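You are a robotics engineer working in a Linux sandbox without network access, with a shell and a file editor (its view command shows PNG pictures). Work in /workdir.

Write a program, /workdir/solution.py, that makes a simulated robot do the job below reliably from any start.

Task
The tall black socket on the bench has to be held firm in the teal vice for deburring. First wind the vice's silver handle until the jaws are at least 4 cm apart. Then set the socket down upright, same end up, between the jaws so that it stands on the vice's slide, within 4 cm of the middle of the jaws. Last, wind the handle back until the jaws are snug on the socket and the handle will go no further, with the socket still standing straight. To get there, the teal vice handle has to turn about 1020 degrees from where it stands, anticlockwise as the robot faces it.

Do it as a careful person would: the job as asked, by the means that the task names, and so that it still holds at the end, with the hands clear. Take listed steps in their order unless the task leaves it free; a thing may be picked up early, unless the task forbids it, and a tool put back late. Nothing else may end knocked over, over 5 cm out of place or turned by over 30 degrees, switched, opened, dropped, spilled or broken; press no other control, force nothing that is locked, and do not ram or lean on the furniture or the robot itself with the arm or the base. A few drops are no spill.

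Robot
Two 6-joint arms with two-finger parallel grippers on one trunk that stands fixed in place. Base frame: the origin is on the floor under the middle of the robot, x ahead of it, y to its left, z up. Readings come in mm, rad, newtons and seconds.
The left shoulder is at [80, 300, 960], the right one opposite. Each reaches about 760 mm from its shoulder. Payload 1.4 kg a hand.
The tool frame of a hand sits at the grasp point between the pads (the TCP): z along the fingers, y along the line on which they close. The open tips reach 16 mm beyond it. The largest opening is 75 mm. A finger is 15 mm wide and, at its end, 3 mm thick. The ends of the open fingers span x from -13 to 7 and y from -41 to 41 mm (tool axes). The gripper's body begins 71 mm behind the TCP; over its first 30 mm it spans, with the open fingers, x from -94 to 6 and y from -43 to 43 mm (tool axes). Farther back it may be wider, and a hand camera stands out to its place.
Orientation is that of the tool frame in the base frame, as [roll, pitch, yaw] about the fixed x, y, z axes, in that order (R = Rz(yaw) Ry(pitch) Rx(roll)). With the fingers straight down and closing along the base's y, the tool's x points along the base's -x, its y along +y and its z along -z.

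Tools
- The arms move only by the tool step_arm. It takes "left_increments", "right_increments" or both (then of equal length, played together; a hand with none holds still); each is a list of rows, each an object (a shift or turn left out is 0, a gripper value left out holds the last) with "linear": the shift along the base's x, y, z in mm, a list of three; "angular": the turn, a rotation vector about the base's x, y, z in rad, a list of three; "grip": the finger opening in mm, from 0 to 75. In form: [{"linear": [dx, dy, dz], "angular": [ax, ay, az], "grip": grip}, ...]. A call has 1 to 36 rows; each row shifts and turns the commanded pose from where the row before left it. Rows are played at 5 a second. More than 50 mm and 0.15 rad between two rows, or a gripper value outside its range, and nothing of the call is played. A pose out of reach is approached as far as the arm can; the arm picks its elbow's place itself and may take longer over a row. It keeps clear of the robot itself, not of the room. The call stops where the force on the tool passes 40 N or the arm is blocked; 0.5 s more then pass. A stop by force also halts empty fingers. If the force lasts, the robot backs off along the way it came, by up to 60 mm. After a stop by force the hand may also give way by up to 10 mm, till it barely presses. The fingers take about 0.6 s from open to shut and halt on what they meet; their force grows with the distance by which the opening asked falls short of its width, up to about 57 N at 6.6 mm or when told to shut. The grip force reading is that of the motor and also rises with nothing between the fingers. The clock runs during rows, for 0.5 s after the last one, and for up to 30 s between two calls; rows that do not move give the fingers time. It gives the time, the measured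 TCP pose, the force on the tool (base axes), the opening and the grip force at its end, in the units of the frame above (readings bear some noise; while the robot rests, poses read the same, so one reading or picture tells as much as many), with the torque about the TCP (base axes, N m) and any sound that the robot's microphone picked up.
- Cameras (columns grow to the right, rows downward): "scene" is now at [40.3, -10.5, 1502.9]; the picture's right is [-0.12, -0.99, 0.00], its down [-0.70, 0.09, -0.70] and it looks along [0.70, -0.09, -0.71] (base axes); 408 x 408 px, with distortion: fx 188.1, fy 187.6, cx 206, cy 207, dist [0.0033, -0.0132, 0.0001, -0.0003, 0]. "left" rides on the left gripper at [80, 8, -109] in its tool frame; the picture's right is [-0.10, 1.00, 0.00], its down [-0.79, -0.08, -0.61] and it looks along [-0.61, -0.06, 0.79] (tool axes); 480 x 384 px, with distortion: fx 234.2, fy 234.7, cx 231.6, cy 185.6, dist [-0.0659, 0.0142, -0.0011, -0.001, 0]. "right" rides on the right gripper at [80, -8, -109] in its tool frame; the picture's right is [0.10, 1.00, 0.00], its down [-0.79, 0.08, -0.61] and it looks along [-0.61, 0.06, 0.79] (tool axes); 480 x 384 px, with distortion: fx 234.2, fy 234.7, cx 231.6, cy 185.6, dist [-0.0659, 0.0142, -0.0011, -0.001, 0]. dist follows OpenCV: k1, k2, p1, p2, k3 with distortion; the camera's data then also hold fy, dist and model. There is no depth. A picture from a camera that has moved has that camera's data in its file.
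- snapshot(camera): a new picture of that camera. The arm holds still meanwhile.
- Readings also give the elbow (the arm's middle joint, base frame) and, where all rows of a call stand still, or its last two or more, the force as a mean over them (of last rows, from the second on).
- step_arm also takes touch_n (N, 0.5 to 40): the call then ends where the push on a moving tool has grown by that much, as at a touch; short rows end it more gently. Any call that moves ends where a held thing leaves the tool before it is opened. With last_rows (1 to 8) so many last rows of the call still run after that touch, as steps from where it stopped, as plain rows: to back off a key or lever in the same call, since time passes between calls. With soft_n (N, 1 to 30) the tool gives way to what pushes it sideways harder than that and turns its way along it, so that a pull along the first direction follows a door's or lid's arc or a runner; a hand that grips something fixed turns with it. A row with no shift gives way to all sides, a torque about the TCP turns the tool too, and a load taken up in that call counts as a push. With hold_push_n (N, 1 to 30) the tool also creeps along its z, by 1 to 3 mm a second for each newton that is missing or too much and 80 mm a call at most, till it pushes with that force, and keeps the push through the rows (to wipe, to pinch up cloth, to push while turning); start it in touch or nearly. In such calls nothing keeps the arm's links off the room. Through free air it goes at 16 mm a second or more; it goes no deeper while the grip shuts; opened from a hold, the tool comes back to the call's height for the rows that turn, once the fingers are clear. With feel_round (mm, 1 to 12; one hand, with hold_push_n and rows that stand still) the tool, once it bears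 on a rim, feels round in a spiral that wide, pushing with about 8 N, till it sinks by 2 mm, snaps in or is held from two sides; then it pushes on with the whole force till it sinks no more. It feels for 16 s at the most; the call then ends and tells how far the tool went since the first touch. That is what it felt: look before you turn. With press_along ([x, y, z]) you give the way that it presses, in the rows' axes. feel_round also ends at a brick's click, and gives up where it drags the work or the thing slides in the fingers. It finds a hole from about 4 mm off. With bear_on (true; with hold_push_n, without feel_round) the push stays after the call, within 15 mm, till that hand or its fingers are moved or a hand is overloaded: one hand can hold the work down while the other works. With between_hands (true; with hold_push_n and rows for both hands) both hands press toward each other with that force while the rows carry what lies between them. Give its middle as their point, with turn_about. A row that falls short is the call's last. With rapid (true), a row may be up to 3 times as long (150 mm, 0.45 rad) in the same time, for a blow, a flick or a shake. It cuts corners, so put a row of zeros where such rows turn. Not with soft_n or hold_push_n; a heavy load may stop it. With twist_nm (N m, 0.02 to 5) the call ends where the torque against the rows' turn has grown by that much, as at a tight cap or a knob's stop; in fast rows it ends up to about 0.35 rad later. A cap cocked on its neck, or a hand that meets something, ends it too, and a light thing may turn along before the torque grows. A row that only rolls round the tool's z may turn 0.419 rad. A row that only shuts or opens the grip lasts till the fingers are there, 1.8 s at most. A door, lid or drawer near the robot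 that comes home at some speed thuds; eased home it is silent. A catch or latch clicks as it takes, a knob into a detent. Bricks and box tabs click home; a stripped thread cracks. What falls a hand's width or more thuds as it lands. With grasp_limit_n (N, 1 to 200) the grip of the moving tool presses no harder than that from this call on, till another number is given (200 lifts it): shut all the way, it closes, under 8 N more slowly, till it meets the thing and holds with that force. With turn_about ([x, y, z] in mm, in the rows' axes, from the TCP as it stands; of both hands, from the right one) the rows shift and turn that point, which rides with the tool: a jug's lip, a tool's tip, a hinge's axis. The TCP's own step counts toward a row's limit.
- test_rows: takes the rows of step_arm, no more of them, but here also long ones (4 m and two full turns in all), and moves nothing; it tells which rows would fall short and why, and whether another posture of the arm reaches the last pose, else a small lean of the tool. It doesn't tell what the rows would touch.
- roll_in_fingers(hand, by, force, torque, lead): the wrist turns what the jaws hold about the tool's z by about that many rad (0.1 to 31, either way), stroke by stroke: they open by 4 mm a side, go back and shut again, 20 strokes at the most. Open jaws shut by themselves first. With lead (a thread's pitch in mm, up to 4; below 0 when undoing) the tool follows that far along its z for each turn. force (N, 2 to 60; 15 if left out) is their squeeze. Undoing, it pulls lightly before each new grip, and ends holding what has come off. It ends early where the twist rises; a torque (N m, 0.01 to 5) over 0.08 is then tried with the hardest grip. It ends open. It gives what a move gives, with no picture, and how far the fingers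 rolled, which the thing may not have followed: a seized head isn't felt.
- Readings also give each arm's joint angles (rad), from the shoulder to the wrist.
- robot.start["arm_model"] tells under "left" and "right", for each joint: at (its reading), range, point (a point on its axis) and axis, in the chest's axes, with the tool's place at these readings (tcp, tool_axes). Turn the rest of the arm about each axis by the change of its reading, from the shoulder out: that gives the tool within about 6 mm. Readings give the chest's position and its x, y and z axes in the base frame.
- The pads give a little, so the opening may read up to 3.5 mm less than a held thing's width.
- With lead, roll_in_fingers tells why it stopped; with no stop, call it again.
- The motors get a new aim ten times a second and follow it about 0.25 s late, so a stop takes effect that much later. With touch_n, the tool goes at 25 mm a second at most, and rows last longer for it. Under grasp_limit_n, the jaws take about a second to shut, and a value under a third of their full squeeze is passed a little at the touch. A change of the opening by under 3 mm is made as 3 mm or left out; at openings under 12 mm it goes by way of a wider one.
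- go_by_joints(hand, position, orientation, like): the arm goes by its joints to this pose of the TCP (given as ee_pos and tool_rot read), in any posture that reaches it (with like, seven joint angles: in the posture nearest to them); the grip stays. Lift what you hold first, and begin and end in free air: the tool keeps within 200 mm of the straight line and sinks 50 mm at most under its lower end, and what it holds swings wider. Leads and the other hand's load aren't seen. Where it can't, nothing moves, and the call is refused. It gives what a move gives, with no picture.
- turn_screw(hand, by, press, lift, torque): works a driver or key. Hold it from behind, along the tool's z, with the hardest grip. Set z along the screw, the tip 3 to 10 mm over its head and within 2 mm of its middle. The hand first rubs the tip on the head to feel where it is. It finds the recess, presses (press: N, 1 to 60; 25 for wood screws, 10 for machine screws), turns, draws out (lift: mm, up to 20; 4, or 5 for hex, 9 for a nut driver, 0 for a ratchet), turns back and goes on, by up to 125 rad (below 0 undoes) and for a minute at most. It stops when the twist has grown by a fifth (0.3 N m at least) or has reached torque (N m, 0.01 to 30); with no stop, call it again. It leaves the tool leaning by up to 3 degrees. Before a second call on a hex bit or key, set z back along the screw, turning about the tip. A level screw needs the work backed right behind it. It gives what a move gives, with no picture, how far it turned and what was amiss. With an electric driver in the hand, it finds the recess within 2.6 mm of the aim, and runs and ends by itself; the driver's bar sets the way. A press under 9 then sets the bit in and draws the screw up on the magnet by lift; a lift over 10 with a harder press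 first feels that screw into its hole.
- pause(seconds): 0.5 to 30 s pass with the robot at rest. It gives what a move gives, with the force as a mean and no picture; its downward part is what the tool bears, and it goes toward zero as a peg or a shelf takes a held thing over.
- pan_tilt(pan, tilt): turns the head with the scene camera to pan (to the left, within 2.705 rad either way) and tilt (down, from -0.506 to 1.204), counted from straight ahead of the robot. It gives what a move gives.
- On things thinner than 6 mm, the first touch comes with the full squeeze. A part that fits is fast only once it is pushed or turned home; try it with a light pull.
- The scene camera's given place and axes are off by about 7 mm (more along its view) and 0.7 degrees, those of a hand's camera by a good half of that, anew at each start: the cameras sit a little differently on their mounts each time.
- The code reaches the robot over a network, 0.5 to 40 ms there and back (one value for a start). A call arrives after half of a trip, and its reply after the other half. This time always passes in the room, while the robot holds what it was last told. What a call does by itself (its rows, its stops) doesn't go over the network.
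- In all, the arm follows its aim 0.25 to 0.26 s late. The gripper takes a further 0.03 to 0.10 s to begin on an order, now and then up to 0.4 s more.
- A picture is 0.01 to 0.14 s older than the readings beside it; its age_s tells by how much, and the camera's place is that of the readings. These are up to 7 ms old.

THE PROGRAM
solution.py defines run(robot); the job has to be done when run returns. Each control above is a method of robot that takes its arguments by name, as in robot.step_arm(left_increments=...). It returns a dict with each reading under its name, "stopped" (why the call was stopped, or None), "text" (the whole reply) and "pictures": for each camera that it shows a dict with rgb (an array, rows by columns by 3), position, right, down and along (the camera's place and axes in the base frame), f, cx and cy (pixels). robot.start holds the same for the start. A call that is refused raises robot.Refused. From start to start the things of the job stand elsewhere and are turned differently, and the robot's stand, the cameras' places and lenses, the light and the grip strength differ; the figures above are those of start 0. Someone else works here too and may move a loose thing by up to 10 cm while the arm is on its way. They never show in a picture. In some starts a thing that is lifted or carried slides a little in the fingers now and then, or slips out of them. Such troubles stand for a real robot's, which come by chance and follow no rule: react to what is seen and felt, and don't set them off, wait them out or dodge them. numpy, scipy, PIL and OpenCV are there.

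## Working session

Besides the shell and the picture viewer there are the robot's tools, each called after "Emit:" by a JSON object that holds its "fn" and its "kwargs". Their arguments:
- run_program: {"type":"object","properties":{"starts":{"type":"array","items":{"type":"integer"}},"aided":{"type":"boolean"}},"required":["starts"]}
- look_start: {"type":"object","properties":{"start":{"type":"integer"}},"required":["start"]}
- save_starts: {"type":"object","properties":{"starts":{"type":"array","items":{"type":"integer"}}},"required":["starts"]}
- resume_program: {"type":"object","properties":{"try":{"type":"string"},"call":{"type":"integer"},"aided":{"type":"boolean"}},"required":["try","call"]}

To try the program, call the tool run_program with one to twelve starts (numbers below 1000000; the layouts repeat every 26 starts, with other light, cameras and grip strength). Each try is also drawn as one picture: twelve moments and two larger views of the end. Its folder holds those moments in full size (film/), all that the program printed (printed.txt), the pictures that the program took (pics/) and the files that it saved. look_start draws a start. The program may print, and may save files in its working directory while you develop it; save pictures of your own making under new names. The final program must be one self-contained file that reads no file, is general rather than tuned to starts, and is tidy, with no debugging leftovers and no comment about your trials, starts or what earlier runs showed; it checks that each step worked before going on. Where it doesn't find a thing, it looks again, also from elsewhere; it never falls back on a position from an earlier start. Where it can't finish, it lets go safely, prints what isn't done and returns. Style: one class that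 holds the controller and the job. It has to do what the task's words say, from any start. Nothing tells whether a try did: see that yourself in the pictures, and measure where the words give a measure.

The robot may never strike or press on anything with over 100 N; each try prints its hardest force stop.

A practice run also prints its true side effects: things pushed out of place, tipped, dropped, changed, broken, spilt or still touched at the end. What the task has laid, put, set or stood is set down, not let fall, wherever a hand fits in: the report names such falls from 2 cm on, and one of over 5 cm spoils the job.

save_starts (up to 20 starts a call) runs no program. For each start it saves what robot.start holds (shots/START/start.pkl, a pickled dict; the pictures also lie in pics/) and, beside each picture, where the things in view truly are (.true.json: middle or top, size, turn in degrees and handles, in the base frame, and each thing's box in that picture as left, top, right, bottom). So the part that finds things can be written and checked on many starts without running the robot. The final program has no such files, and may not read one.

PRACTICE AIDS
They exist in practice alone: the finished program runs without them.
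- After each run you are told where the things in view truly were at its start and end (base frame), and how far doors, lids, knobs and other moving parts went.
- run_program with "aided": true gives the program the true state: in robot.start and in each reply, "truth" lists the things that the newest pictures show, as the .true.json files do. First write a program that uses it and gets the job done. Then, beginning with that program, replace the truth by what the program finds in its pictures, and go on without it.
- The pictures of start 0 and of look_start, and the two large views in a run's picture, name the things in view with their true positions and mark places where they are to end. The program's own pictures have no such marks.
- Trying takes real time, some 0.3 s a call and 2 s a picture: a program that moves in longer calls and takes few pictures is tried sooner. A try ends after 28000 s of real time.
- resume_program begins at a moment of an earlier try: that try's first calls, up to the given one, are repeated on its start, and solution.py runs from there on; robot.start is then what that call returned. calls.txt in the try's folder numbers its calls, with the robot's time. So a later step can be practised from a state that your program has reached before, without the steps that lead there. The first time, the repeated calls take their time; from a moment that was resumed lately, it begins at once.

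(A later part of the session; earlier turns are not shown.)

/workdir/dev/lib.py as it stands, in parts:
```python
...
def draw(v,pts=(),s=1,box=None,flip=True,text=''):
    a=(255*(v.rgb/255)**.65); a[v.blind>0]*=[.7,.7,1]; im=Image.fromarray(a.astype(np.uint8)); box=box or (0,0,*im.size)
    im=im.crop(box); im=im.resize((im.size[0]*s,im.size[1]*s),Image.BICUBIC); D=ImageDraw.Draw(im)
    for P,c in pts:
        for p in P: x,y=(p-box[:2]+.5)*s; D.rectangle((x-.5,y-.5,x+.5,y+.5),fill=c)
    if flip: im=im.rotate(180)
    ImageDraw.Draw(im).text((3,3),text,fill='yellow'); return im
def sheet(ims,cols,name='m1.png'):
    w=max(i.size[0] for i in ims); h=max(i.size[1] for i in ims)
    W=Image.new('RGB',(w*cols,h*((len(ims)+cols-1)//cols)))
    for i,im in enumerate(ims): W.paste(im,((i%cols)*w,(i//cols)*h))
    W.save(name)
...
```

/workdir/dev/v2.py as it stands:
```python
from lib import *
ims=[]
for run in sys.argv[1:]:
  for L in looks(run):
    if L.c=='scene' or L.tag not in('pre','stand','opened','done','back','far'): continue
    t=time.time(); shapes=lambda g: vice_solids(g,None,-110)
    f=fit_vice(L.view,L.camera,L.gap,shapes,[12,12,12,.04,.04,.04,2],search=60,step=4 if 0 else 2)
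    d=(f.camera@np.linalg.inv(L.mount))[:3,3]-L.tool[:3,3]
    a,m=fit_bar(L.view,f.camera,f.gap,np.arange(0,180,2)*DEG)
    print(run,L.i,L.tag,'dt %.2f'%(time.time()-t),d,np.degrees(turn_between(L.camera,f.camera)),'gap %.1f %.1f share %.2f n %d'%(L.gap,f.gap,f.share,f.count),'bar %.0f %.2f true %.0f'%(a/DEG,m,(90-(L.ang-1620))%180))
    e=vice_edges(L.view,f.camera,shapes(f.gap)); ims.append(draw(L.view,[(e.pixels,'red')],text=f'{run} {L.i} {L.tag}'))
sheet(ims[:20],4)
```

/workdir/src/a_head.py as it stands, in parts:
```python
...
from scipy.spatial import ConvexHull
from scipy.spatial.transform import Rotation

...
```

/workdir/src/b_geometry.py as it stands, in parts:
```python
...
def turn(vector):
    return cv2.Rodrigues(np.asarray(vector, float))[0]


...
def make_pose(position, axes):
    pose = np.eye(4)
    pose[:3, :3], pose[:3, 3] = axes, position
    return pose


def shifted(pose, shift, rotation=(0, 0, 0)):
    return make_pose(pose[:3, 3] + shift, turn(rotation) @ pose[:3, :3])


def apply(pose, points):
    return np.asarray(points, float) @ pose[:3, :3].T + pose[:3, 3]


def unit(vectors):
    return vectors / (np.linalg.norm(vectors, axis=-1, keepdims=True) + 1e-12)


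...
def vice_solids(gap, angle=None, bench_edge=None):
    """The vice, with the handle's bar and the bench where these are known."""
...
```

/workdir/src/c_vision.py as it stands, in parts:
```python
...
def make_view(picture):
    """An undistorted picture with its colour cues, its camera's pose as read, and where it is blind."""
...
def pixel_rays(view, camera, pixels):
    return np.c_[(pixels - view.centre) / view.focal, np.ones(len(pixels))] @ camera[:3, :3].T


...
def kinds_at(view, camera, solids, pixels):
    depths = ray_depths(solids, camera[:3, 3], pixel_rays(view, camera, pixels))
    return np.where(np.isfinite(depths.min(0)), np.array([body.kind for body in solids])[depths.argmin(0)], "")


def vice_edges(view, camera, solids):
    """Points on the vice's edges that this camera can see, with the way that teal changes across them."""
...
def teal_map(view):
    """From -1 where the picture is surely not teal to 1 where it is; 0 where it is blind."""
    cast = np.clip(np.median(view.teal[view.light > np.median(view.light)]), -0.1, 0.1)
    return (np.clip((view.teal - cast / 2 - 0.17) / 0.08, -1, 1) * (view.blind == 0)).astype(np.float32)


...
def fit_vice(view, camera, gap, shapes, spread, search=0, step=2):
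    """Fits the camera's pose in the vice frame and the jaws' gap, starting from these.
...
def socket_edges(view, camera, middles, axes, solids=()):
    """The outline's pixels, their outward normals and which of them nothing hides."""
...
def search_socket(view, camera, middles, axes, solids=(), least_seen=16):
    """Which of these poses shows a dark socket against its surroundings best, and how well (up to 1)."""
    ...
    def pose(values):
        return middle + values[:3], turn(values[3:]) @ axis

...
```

View /workdir/m1.png

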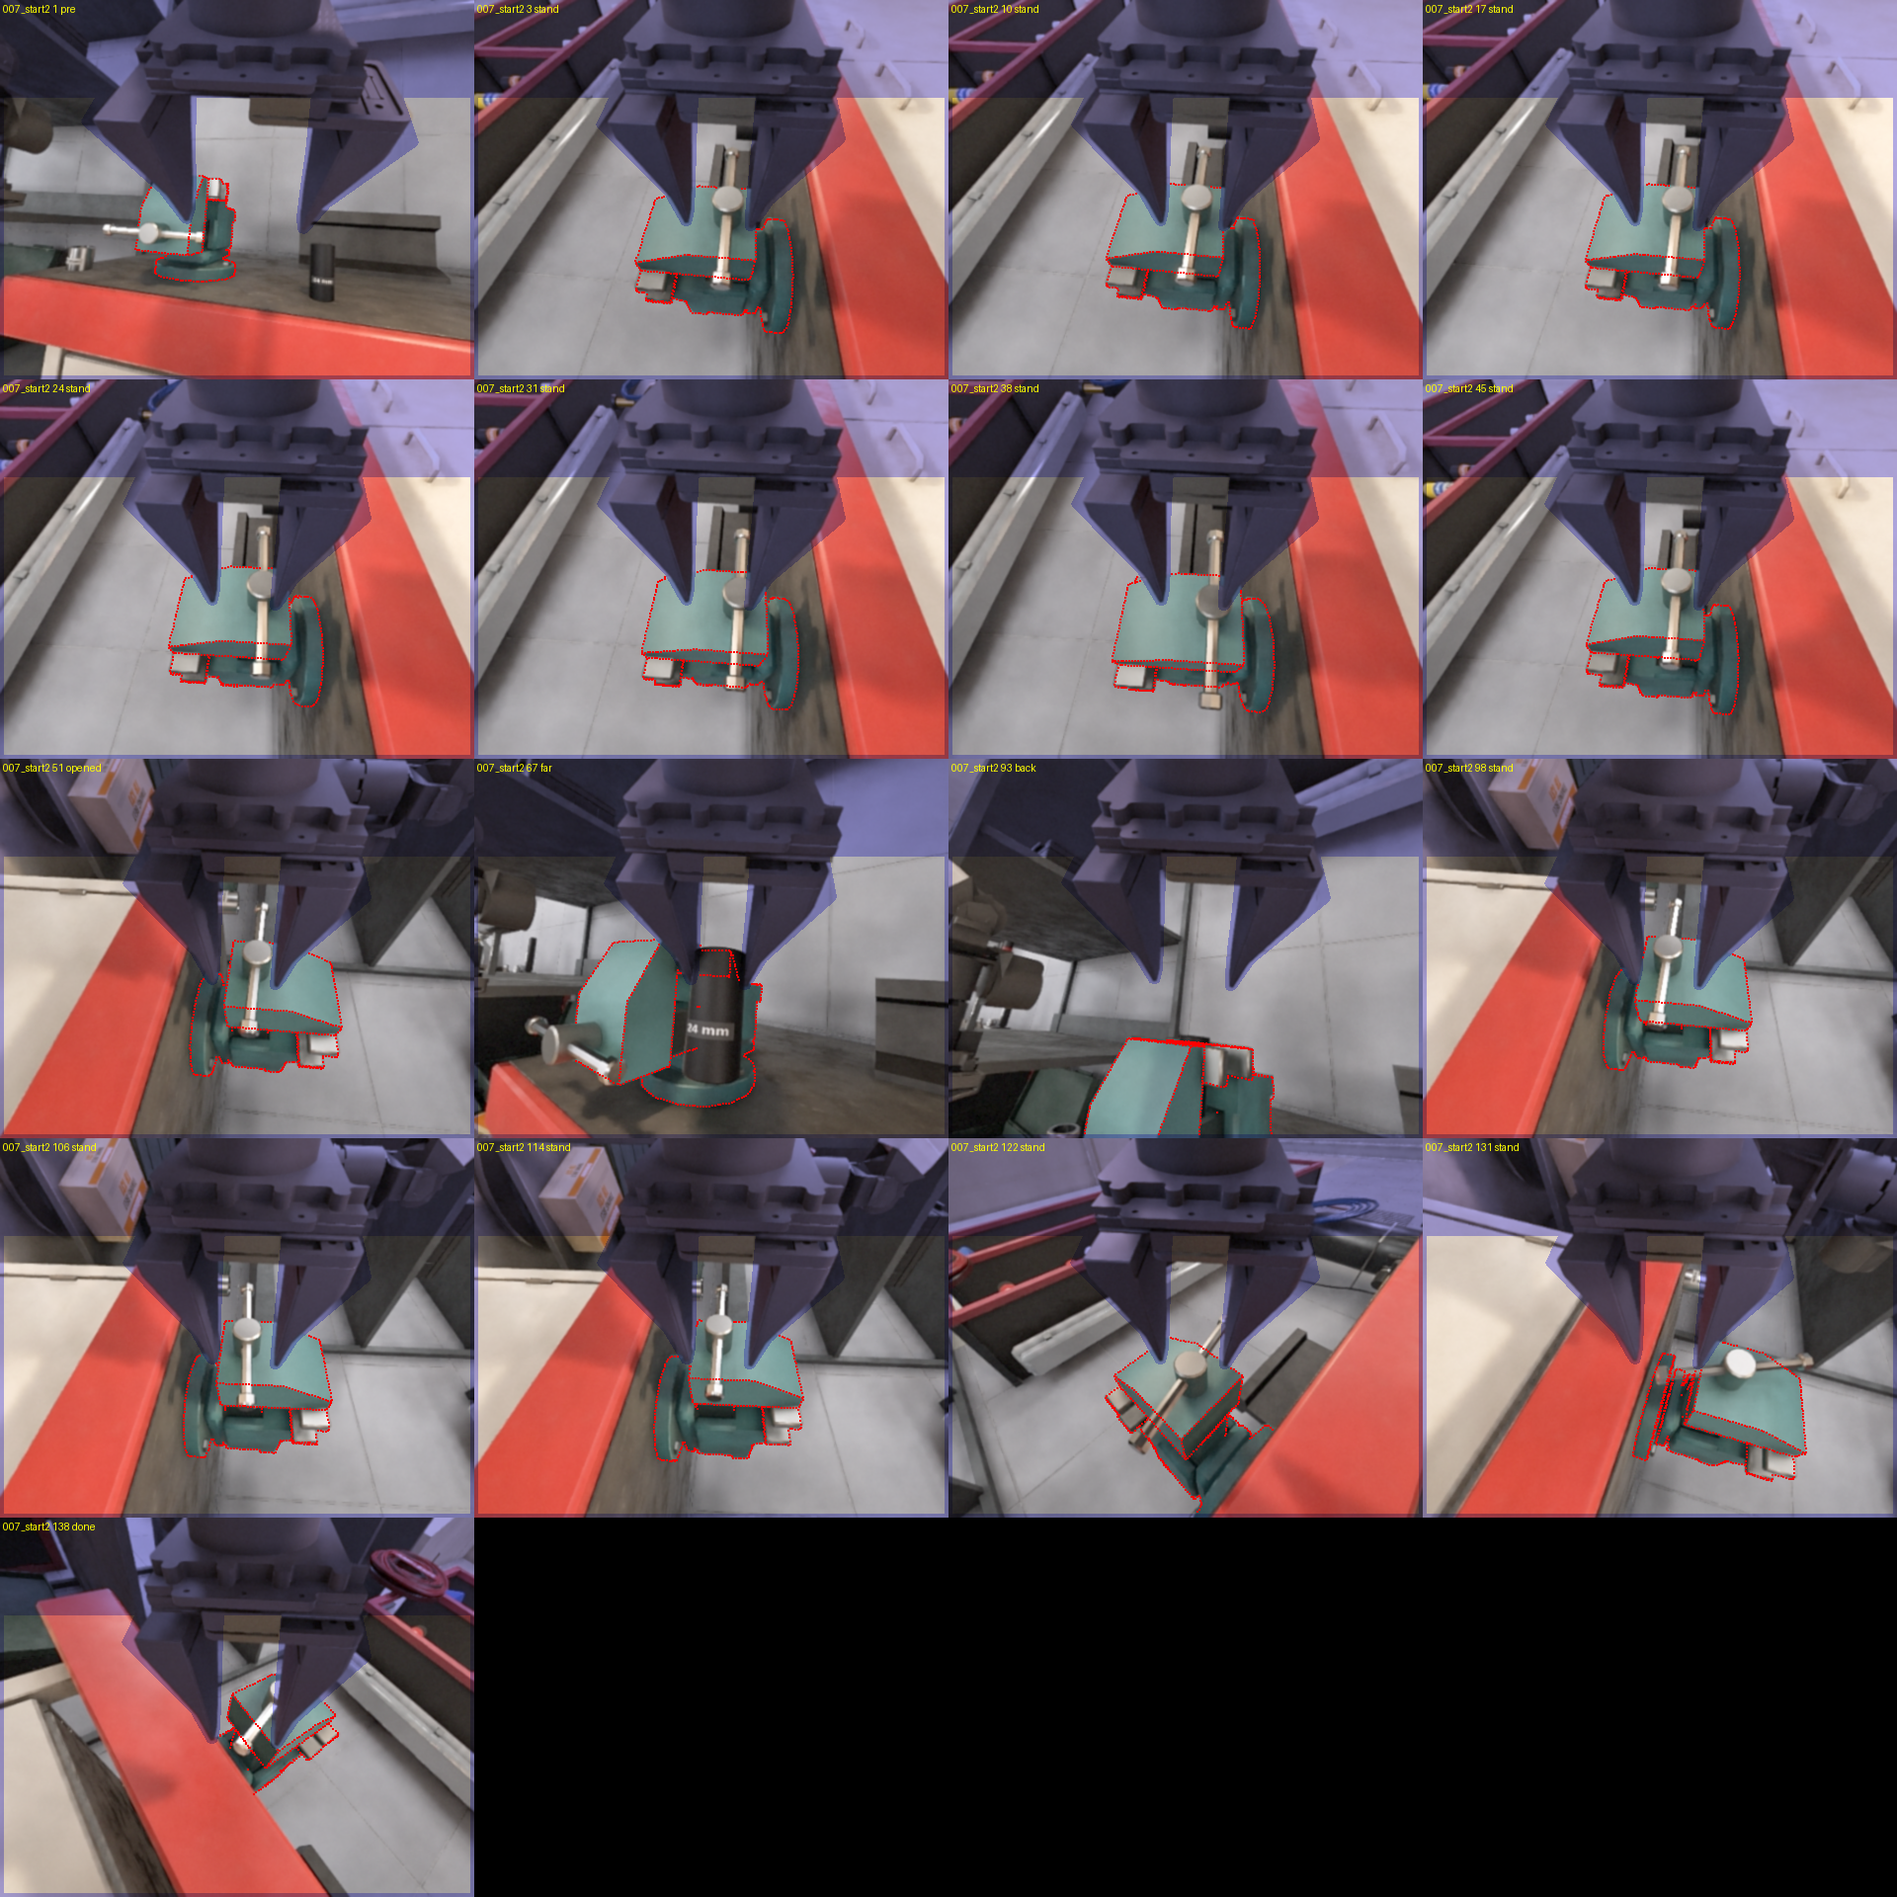

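```bash
cd /workdir && python3 dev/v2.py 008_start{0,1,3,4,5,6,7,8,9,10,11,12}
```

```text
008_start0 1 pre dt 0.21 [-5.96  0.4   3.48] [ 1.2  -0.01  0.31] gap 27.0 28.7 share 0.80 n 236 bar 92 0.88 true 90
008_start1 1 pre dt 0.22 [-0.37  1.28 -0.67] [ 0.43  0.37 -2.07] gap 27.0 26.7 share 0.83 n 222 bar 93 0.95 true 90
008_start3 1 pre dt 0.21 [ 0.66 -2.02 -1.46] [-0.5   1.08 -1.01] gap 27.0 26.7 share 0.85 n 218 bar 90 0.97 true 90
008_start4 1 pre dt 0.21 [  1.49  -5.91 -15.35] [-0.27  4.7  -1.87] gap 27.0 28.3 share 0.83 n 204 bar 94 0.96 true 90
008_start5 1 pre dt 0.22 [ 1.28 -4.52 -7.7 ] [-5.45  0.04  1.9 ] gap 27.0 27.3 share 0.85 n 228 bar 91 0.87 true 90
008_start6 1 pre dt 0.22 [-12.36   5.28  19.9 ] [ 0.94 -3.63 -0.69] gap 27.0 28.9 share 0.84 n 242 bar 91 0.97 true 90
008_start7 1 pre dt 0.22 [-4.36 -0.56  0.28] [-0.02 -0.12 -0.4 ] gap 27.0 28.8 share 0.79 n 228 bar 91 0.98 true 90
008_start8 1 pre dt 0.22 [-7.88  1.45 12.89] [ 3.17 -1.83  1.36] gap 27.0 27.7 share 0.80 n 238 bar 90 0.96 true 90
008_start9 1 pre dt 0.21 [ 2.08 -4.47 -5.3 ] [-4.29  0.78 -0.53] gap 27.0 27.3 share 0.83 n 211 bar 92 0.97 true 90
008_start10 1 pre dt 0.21 [  3.45  -8.05 -14.39] [-5.53  2.96  0.18] gap 27.0 27.4 share 0.80 n 205 bar 97 0.94 true 90
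008_start11 1 pre dt 0.22 [-7.77  4.52  8.15] [ 4.38 -0.47 -2.16] gap 27.0 29.0 share 0.83 n 234 bar 91 0.95 true 90
008_start12 1 pre dt 0.21 [-6.13  0.74  2.62] [ 1.75 -0.55 -2.21] gap 27.0 28.5 share 0.85 n 228 bar 93 0.85 true 90
```

View /workdir/m1.png

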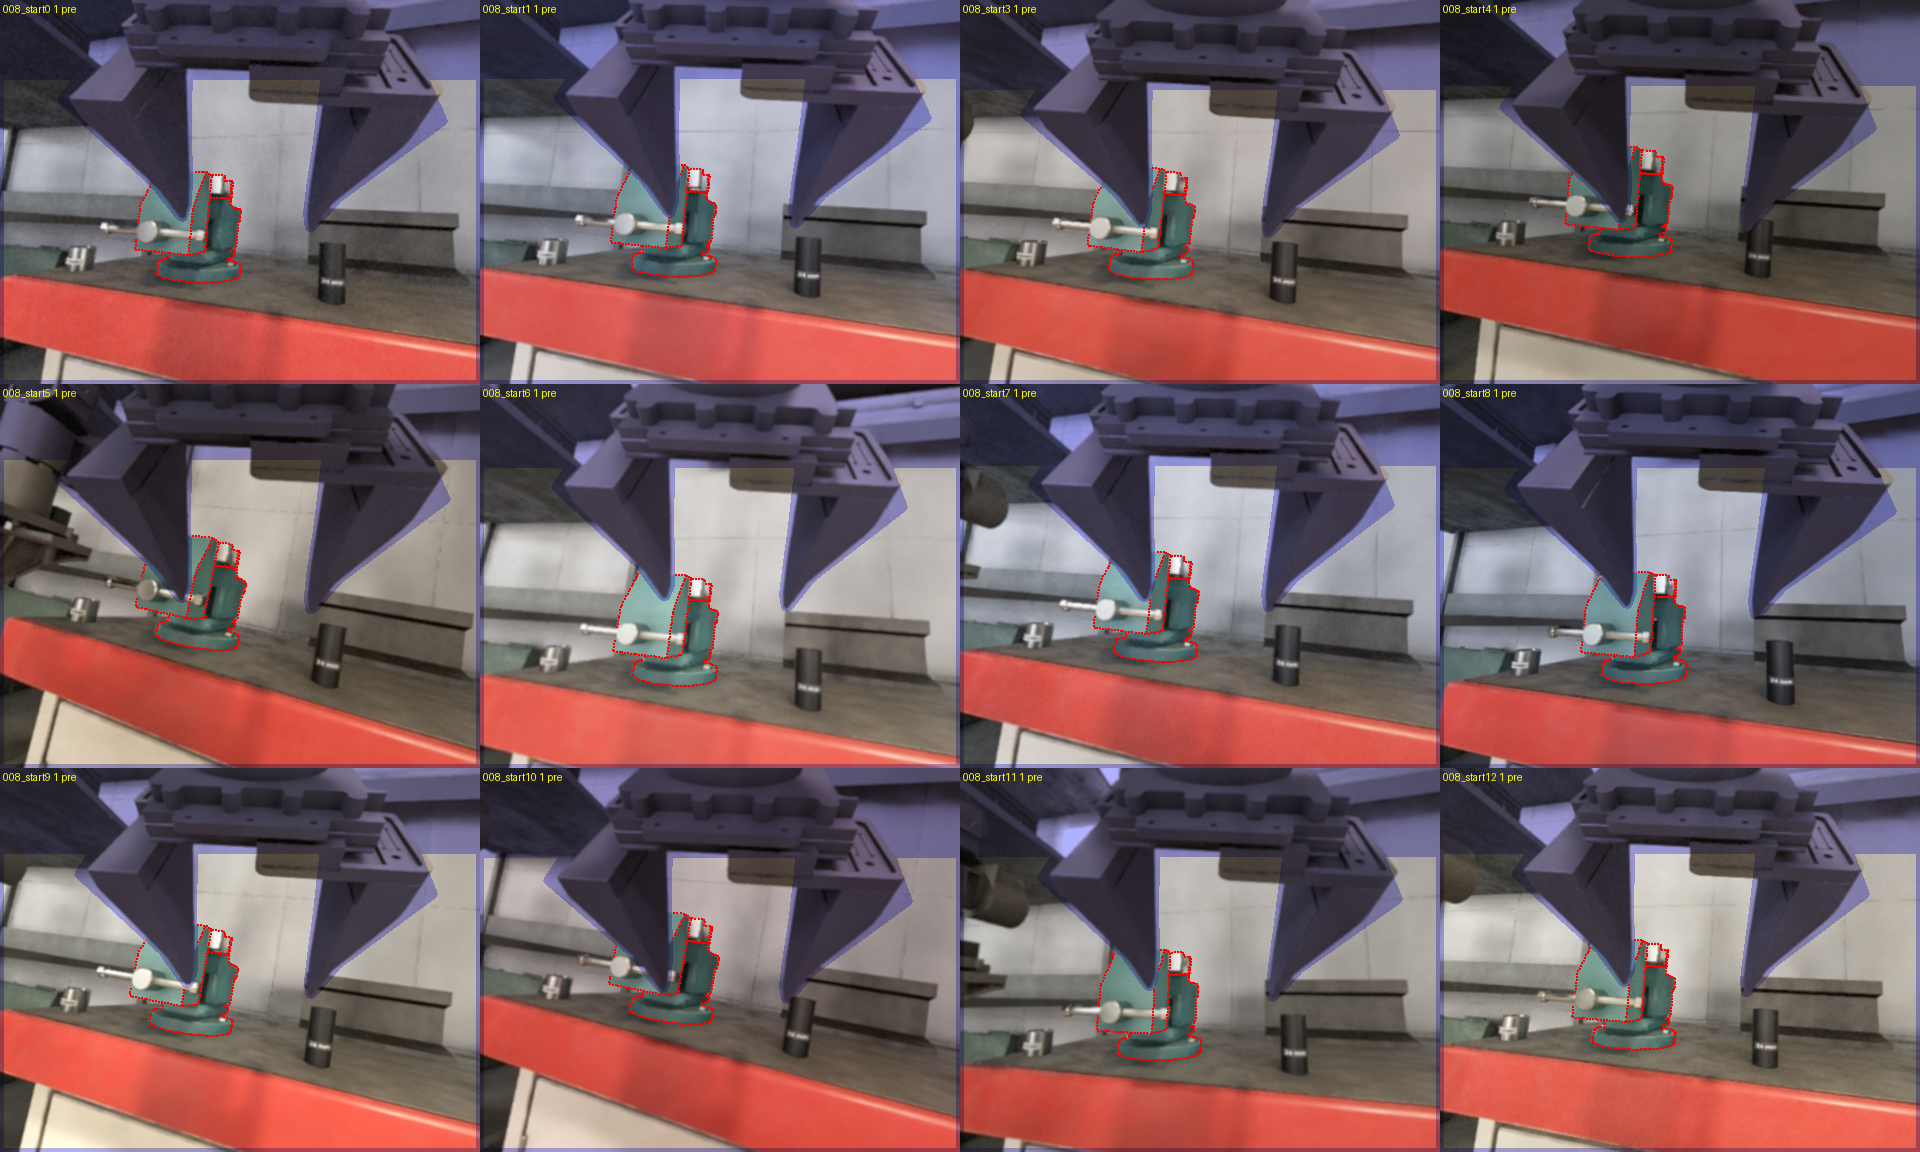

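```bash
cd /workdir && cat > dev/v3.py <<'E'
from lib import *
ims=[]
for s in range(0,26,2):
    st=pickle.load(open(f'shots/{s}/start.pkl','rb')); v=make_view(st['pictures']['scene'])
    if s<12:
        t=teal_map(v); ims.append(draw(v,[(np.argwhere(t>0)[:,::-1]*1.,'yellow')],flip=False,text=str(s)))
    if s<12: ims.append(draw(v,s=2,box=(100,100,304,304),flip=False))
sheet(ims,4)
E
python3 dev/v3.py
```

```text
(no output)
```

View /workdir/m1.png

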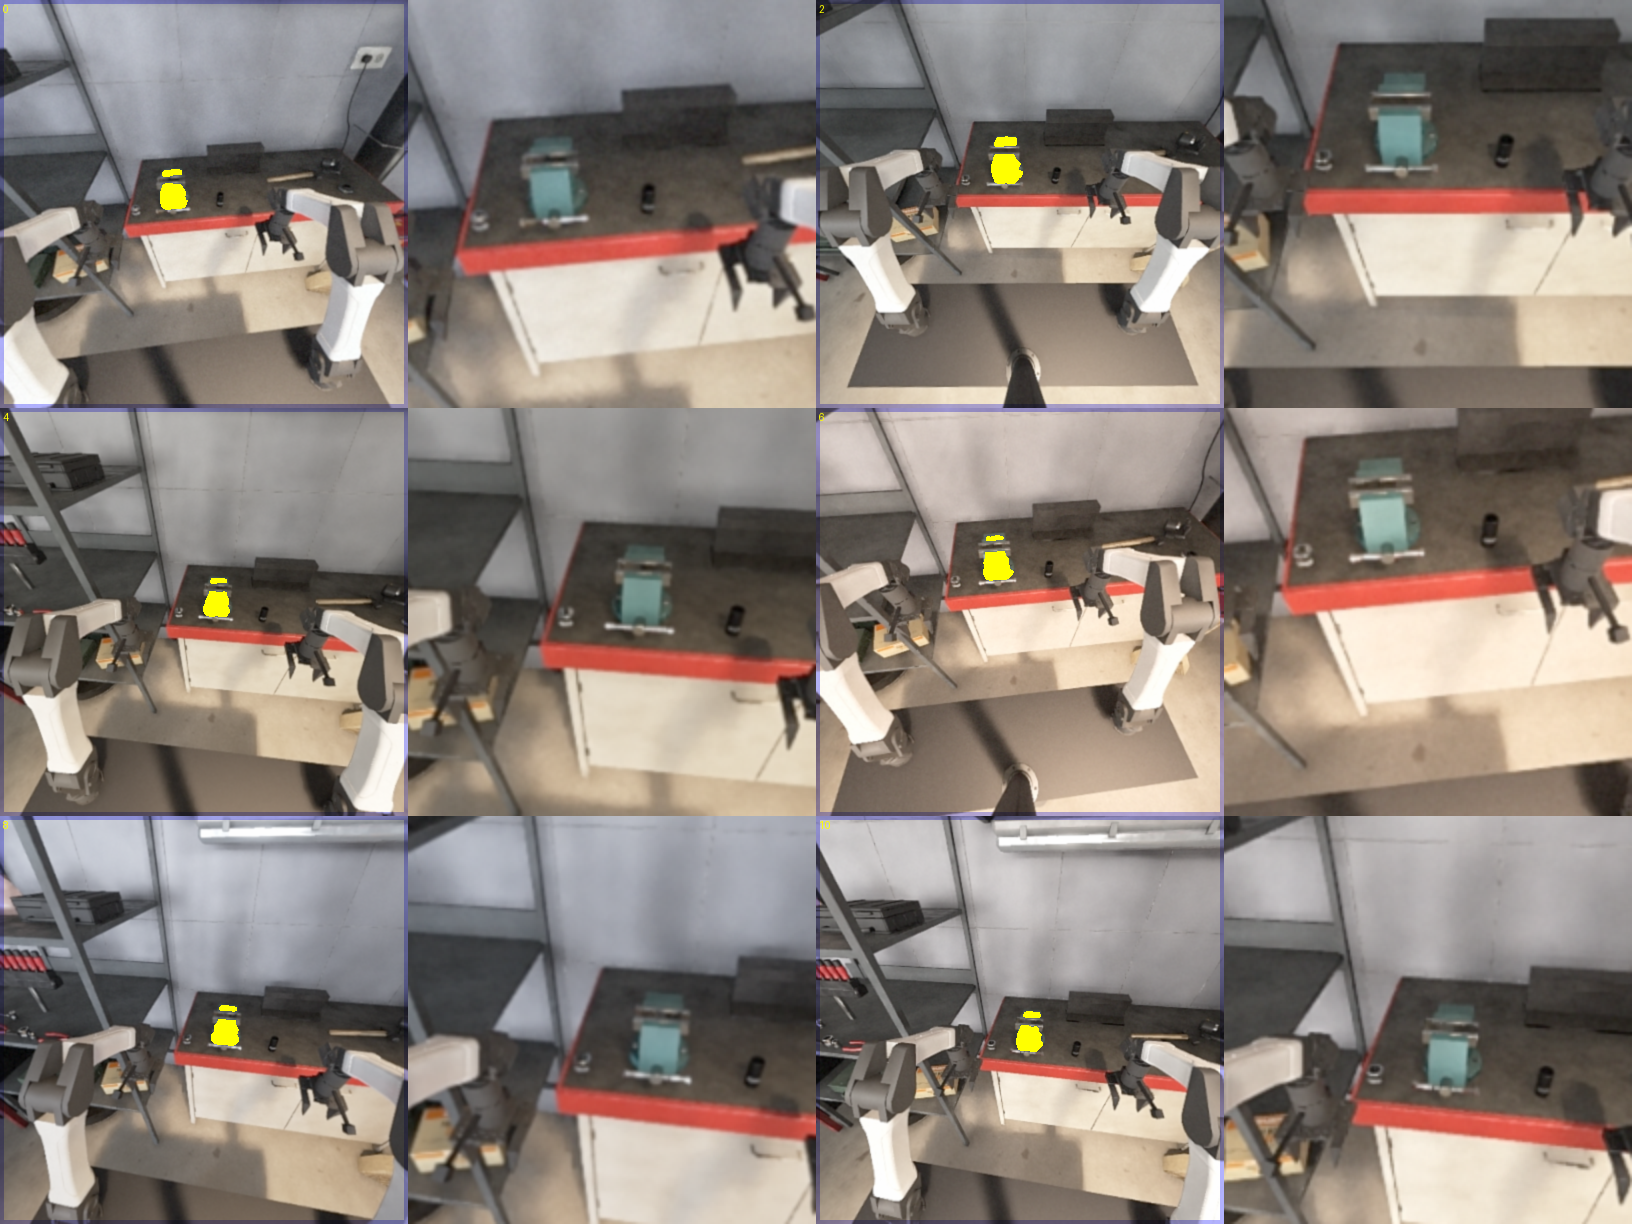

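```bash
cd /workdir && cat >> src/c_vision.py <<'E'


def find_vice(view):
    """The vice as a camera that looks down on it shows it: its frame, its gap and the bench's edge."""
    teal = (teal_map(view) > 0).astype(np.uint8)
    count, labels, stats, _ = cv2.connectedComponentsWithStats(cv2.dilate(teal, np.ones((11, 11))))
    if count < 2:
        return None
    patch = np.argwhere((labels == 1 + stats[1:, cv2.CC_STAT_AREA].argmax()) & (teal > 0))[:, ::-1]
    ray = unit(pixel_rays(view, view.pose, patch.mean(0, keepdims=True))[0])
    grid = np.indices((121, 121)).reshape(2, -1).T + patch.mean(0).round() - 60
    distance, gap = 900.0, 25.0
    for _ in range(2):
        camera = make_pose((-20, 0, 105) - distance * ray, view.pose[:3, :3])
        distance *= np.sqrt(np.sum(kinds_at(view, camera, vice_solids(gap), grid) == "teal") / len(patch))
    fit = fit_vice(view, make_pose((-20, 0, 105) - distance * ray, view.pose[:3, :3]), gap, vice_solids,
                   [100, 100, 100, 0.002, 0.002, 0.05, 10], search=10, step=1)
    if fit.share < 0.5:
        return None
    origin = apply(view.pose @ np.linalg.inv(fit.camera), np.zeros(3))
    colours = view.rgb + 10
    red = np.argwhere(colours[..., 0] > 1.7 * colours[..., 1:].max(2))[:, ::-1]
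    rays = pixel_rays(view, view.pose, red)
    x, y, _ = (view.pose[:3, 3] - origin + rays * (origin[2] - view.pose[2, 3]) / rays[:, 2:]).T
    strips = [(np.abs(y - middle) < 8) & (np.abs(x + 150) < 150) for middle in range(-400, 151, 15)]
    rim = np.array([(y[strip].mean(), x[strip].max()) for strip in strips if strip.sum() > 5])
    if len(rim) < 10:
        return None
    slope, edge = theilslopes(rim[:, 1], rim[:, 0], method="joint")[:2]
    return Record(frame=make_pose(origin, turn(-Z * np.arctan(slope))), gap=fit.gap, bench_edge=edge, fit=fit)
E
sed -i 's/^from scipy.spatial.transform import Rotation/&\nfrom scipy.stats import theilslopes/' src/a_head.py
cat > dev/v3.py <<'E'
from lib import *
ims=[];R=[]
for s in range(0,26):
    st=pickle.load(open(f'shots/{s}/start.pkl','rb')); v=make_view(st['pictures']['scene']); t=time.time()
    T=json.load(open(glob.glob(f'shots/{s}/pics/*scene.true.json')[0]))['things']; H=[t for t in T if t['name']=='teal vice handle'][0]['pivot']; O=np.array([H[0]+110,H[1],840])
    f=find_vice(v)
    if f is None: print(s,'none'); continue
    cam=np.linalg.inv(f.frame)@v.pose
    g=np.array(list(product(np.arange(f.bench_edge+15,200,4),np.arange(-450,-85,4),[37.5])))
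    m,a,q=search_socket(v,cam,g,Z); 
    R.append(np.r_[f.frame[:3,3]-O,np.degrees(np.arctan2(f.frame[1,0],f.frame[0,0])),f.gap,f.bench_edge,f.fit.share,m[:2]-(-33,-220),q])
    print(s,'%.2f'%(time.time()-t),R[-1])
    e=vice_edges(v,f.fit.camera,vice_solids(f.gap)); c=e.pixels.mean(0).astype(int)
    ims.append(draw(v,[(e.pixels,'red'),(socket_edges(v,cam,m,a)[0],'yellow')],s=3,box=(c[0]-35,c[1]-40,c[0]+75,c[1]+40),flip=False))
print(np.mean(R,0),np.std(R,0))
sheet(ims,5)
E
python3 dev/v3.py; python3 -c "import scipy;print(scipy.__version__)"
```

```text
0 0.68 [-13.02  -6.17   0.86  -0.49  17.4  -99.4    0.82   8.6    2.     0.9 ]
1 0.60 [  -2.82    0.2    20.66    0.35   25.96 -101.81    0.76    2.19    2.      0.89]
2 0.59 [  -2.79    9.79    7.54    0.65   20.87 -100.94    0.72    7.06    2.      0.88]
3 0.58 [ -17.34  -16.78    8.46   -0.71   20.94 -102.14    0.84    5.86    2.      0.8 ]
4 0.61 [-32.5    6.44  16.73  -0.29  12.6  -87.     0.86  13.     6.     0.9 ]
5 0.59 [ -23.03   -1.93   11.7    -0.23   20.41 -100.45    0.79    3.55    2.      0.88]
6 0.61 [  6.38   6.8    9.62   0.39  18.1  -93.84   0.77  10.16  -2.     0.84]
7 0.65 [  -0.58   -1.76   -2.34   -0.35   21.06 -100.34    0.75    3.66    2.      0.85]
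8 0.61 [-21.73   8.88   6.85   0.11  12.93 -87.3    0.83  12.7    6.     0.86]
9 0.56 [ -6.02  -1.67  -5.39  -0.47  14.39 -96.34   0.83  15.66  -2.     0.9 ]
10 0.58 [  -1.55   -4.07   -4.75    0.07   21.31 -100.93    0.77    7.07   -2.      0.95]
11 0.62 [  11.05    8.9     0.24    0.47   25.16 -102.58    0.86    5.42    2.      0.92]
12 0.58 [   6.14   -0.04    2.17   -0.73   23.02 -105.51    0.78    2.49   -2.      0.9 ]
13 0.58 [   8.31    9.17    4.84   -1.47   17.07 -102.58    0.81    1.42   -2.      0.89]
14 0.60 [  10.75    2.66  -10.66    0.3    21.65 -101.07    0.77    2.93   -2.      0.83]
15 0.63 [   4.39   10.12    6.16    0.53   23.14 -102.4     0.72    1.6     2.      0.88]
16 0.58 [  5.08   0.4   -8.81  -0.83  17.36 -96.29   0.83   7.71   2.     0.88]
17 0.57 [-12.63  18.18  19.76   0.33  19.69 -99.53   0.82   8.47  -2.     0.87]
18 0.63 [  1.21   1.59   7.34  -0.24  19.64 -97.59   0.79  10.41  -2.     0.87]
19 0.54 [   3.5     0.11    8.02    0.67   21.09 -101.12    0.8     6.88    2.      0.91]
20 0.57 [  -7.39   -1.1    -4.15   -0.66   19.79 -100.31    0.74   11.69    2.      0.86]
21 0.60 [ -1.51  -3.12   5.38   0.15  19.02 -97.16   0.77   6.84   2.     0.88]
22 0.61 [-20.1   -4.47   8.51  -0.64  18.42 -99.67   0.77   8.33   2.     0.86]
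23 0.61 [ -5.88   0.18   3.04  -1.11  16.82 -97.88   0.89   6.12   6.     0.83]
24 0.63 [  -1.45    4.85    5.18   -0.8    22.74 -103.03    0.75    0.97    2.      0.83]
25 0.65 [-17.4    0.84  -0.68  -0.23  17.55 -97.71   0.81   6.29   2.     0.86]
[ -5.04   1.85   4.47  -0.2   19.54 -99.03   0.79   6.81   1.23   0.87] [11.31  6.74  7.77  0.56  3.25  4.24  0.04  3.81  2.49  0.03]
1.16.1
```

View /workdir/m1.png

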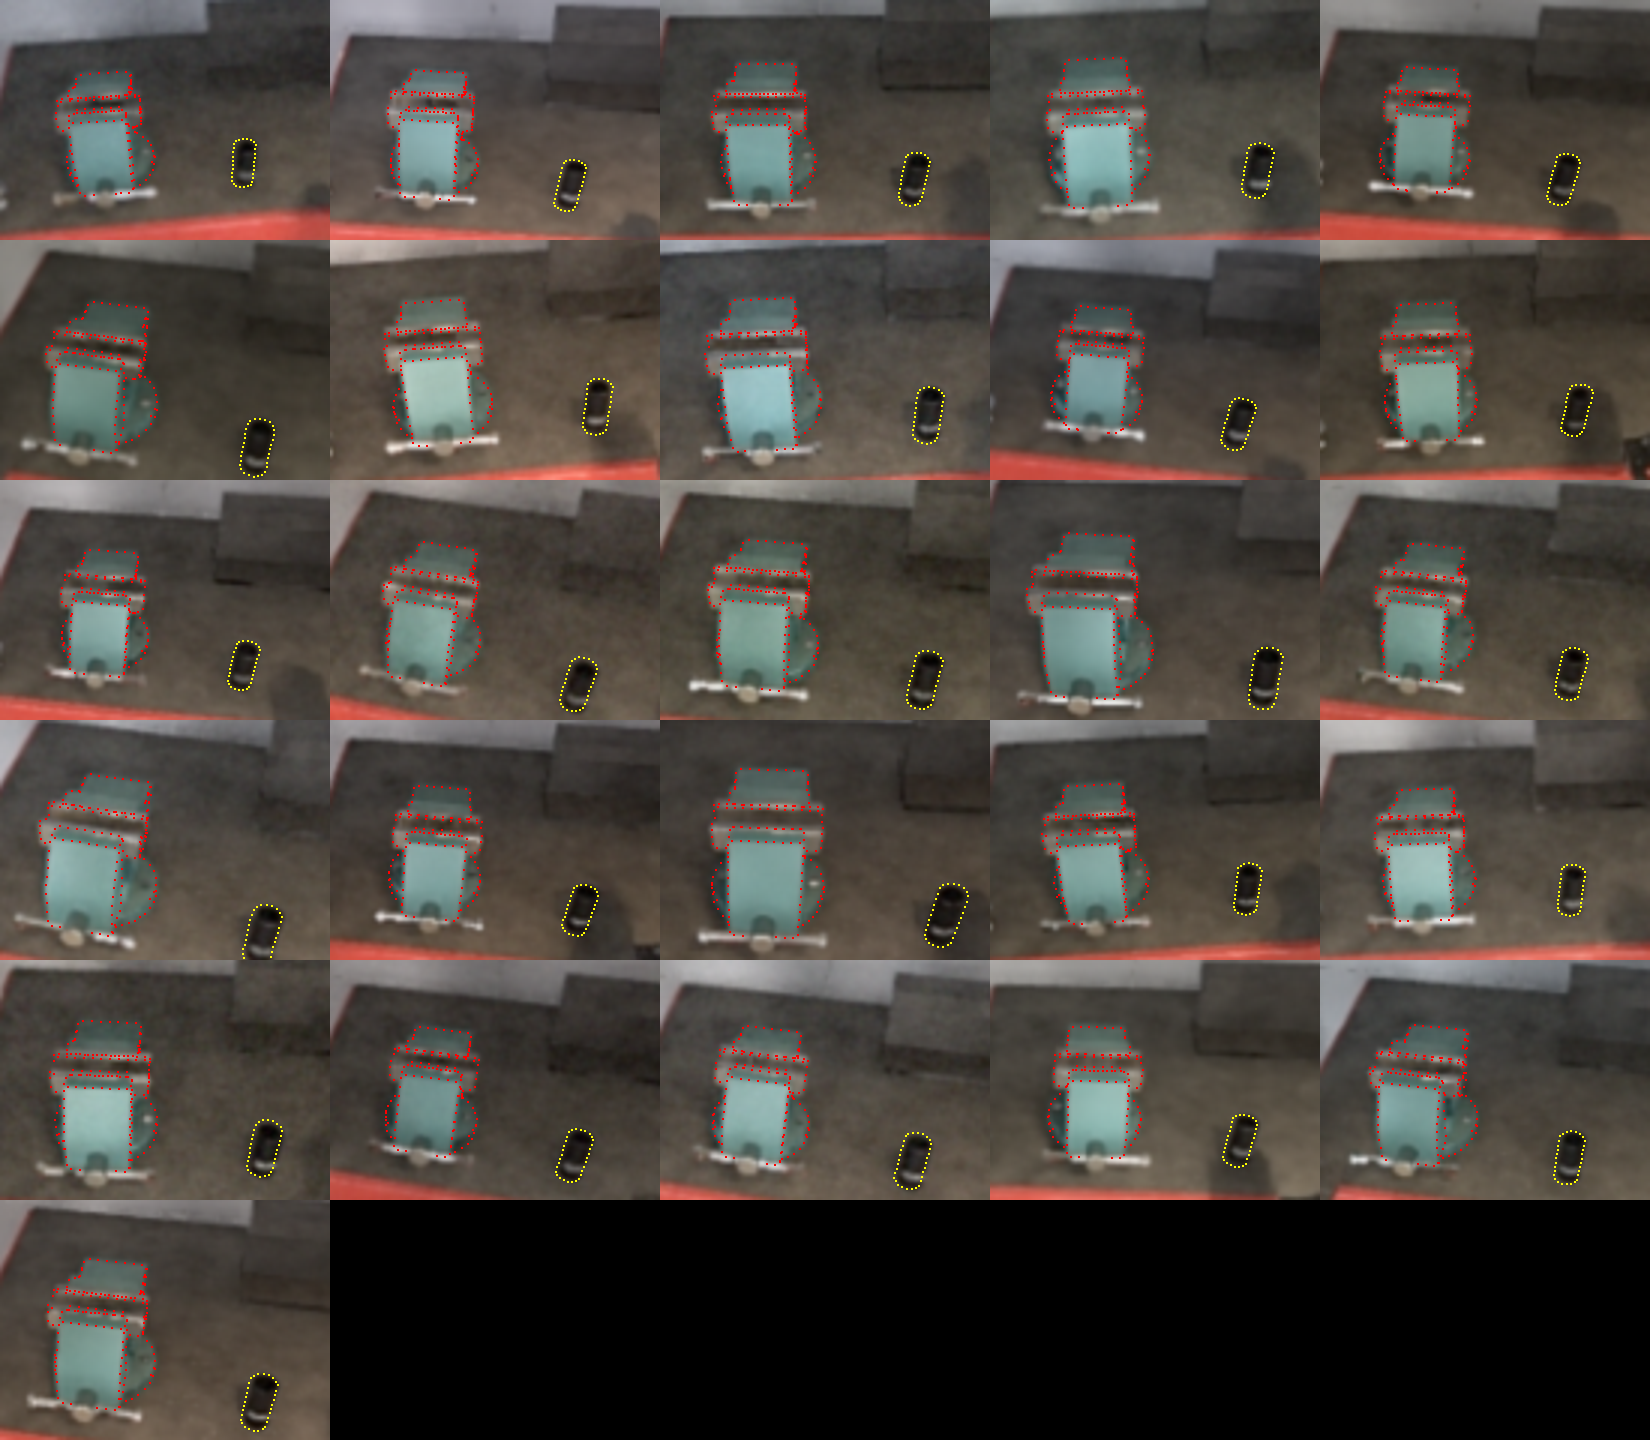

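```bash
cd /workdir && cat > dev/v4.py <<'E'
from lib import *
ims=[];R=[]
for s in (17,15,7,3,13,14):
    st=pickle.load(open(f'shots/{s}/start.pkl','rb')); v=make_view(st['pictures']['scene']); t=time.time()
    T=json.load(open(glob.glob(f'shots/{s}/pics/*scene.true.json')[0]))['things']; H=[t for t in T if t['name']=='teal vice handle'][0]['pivot']; O=np.array([H[0]+110,H[1],840])
    f=fit_vice(v,shifted(v.pose,-O),27,vice_solids,[8,8,8,.01,.01,.01,.01],search=10,step=1)
    e=vice_edges(v,f.camera,vice_solids(f.gap)); c=e.pixels.mean(0).astype(int); print(f.share)
    ims.append(draw(v,[(e.pixels,'red')],s=9,box=(c[0]-25,c[1]-30,c[0]+25,c[1]+35),flip=False))
sheet(ims,3)
E
python3 dev/v4.py
```

```text
0.8327137546468402
0.7247386759581882
0.7344262295081967
0.7886178861788617
0.7406143344709898
0.7940074906367042
```

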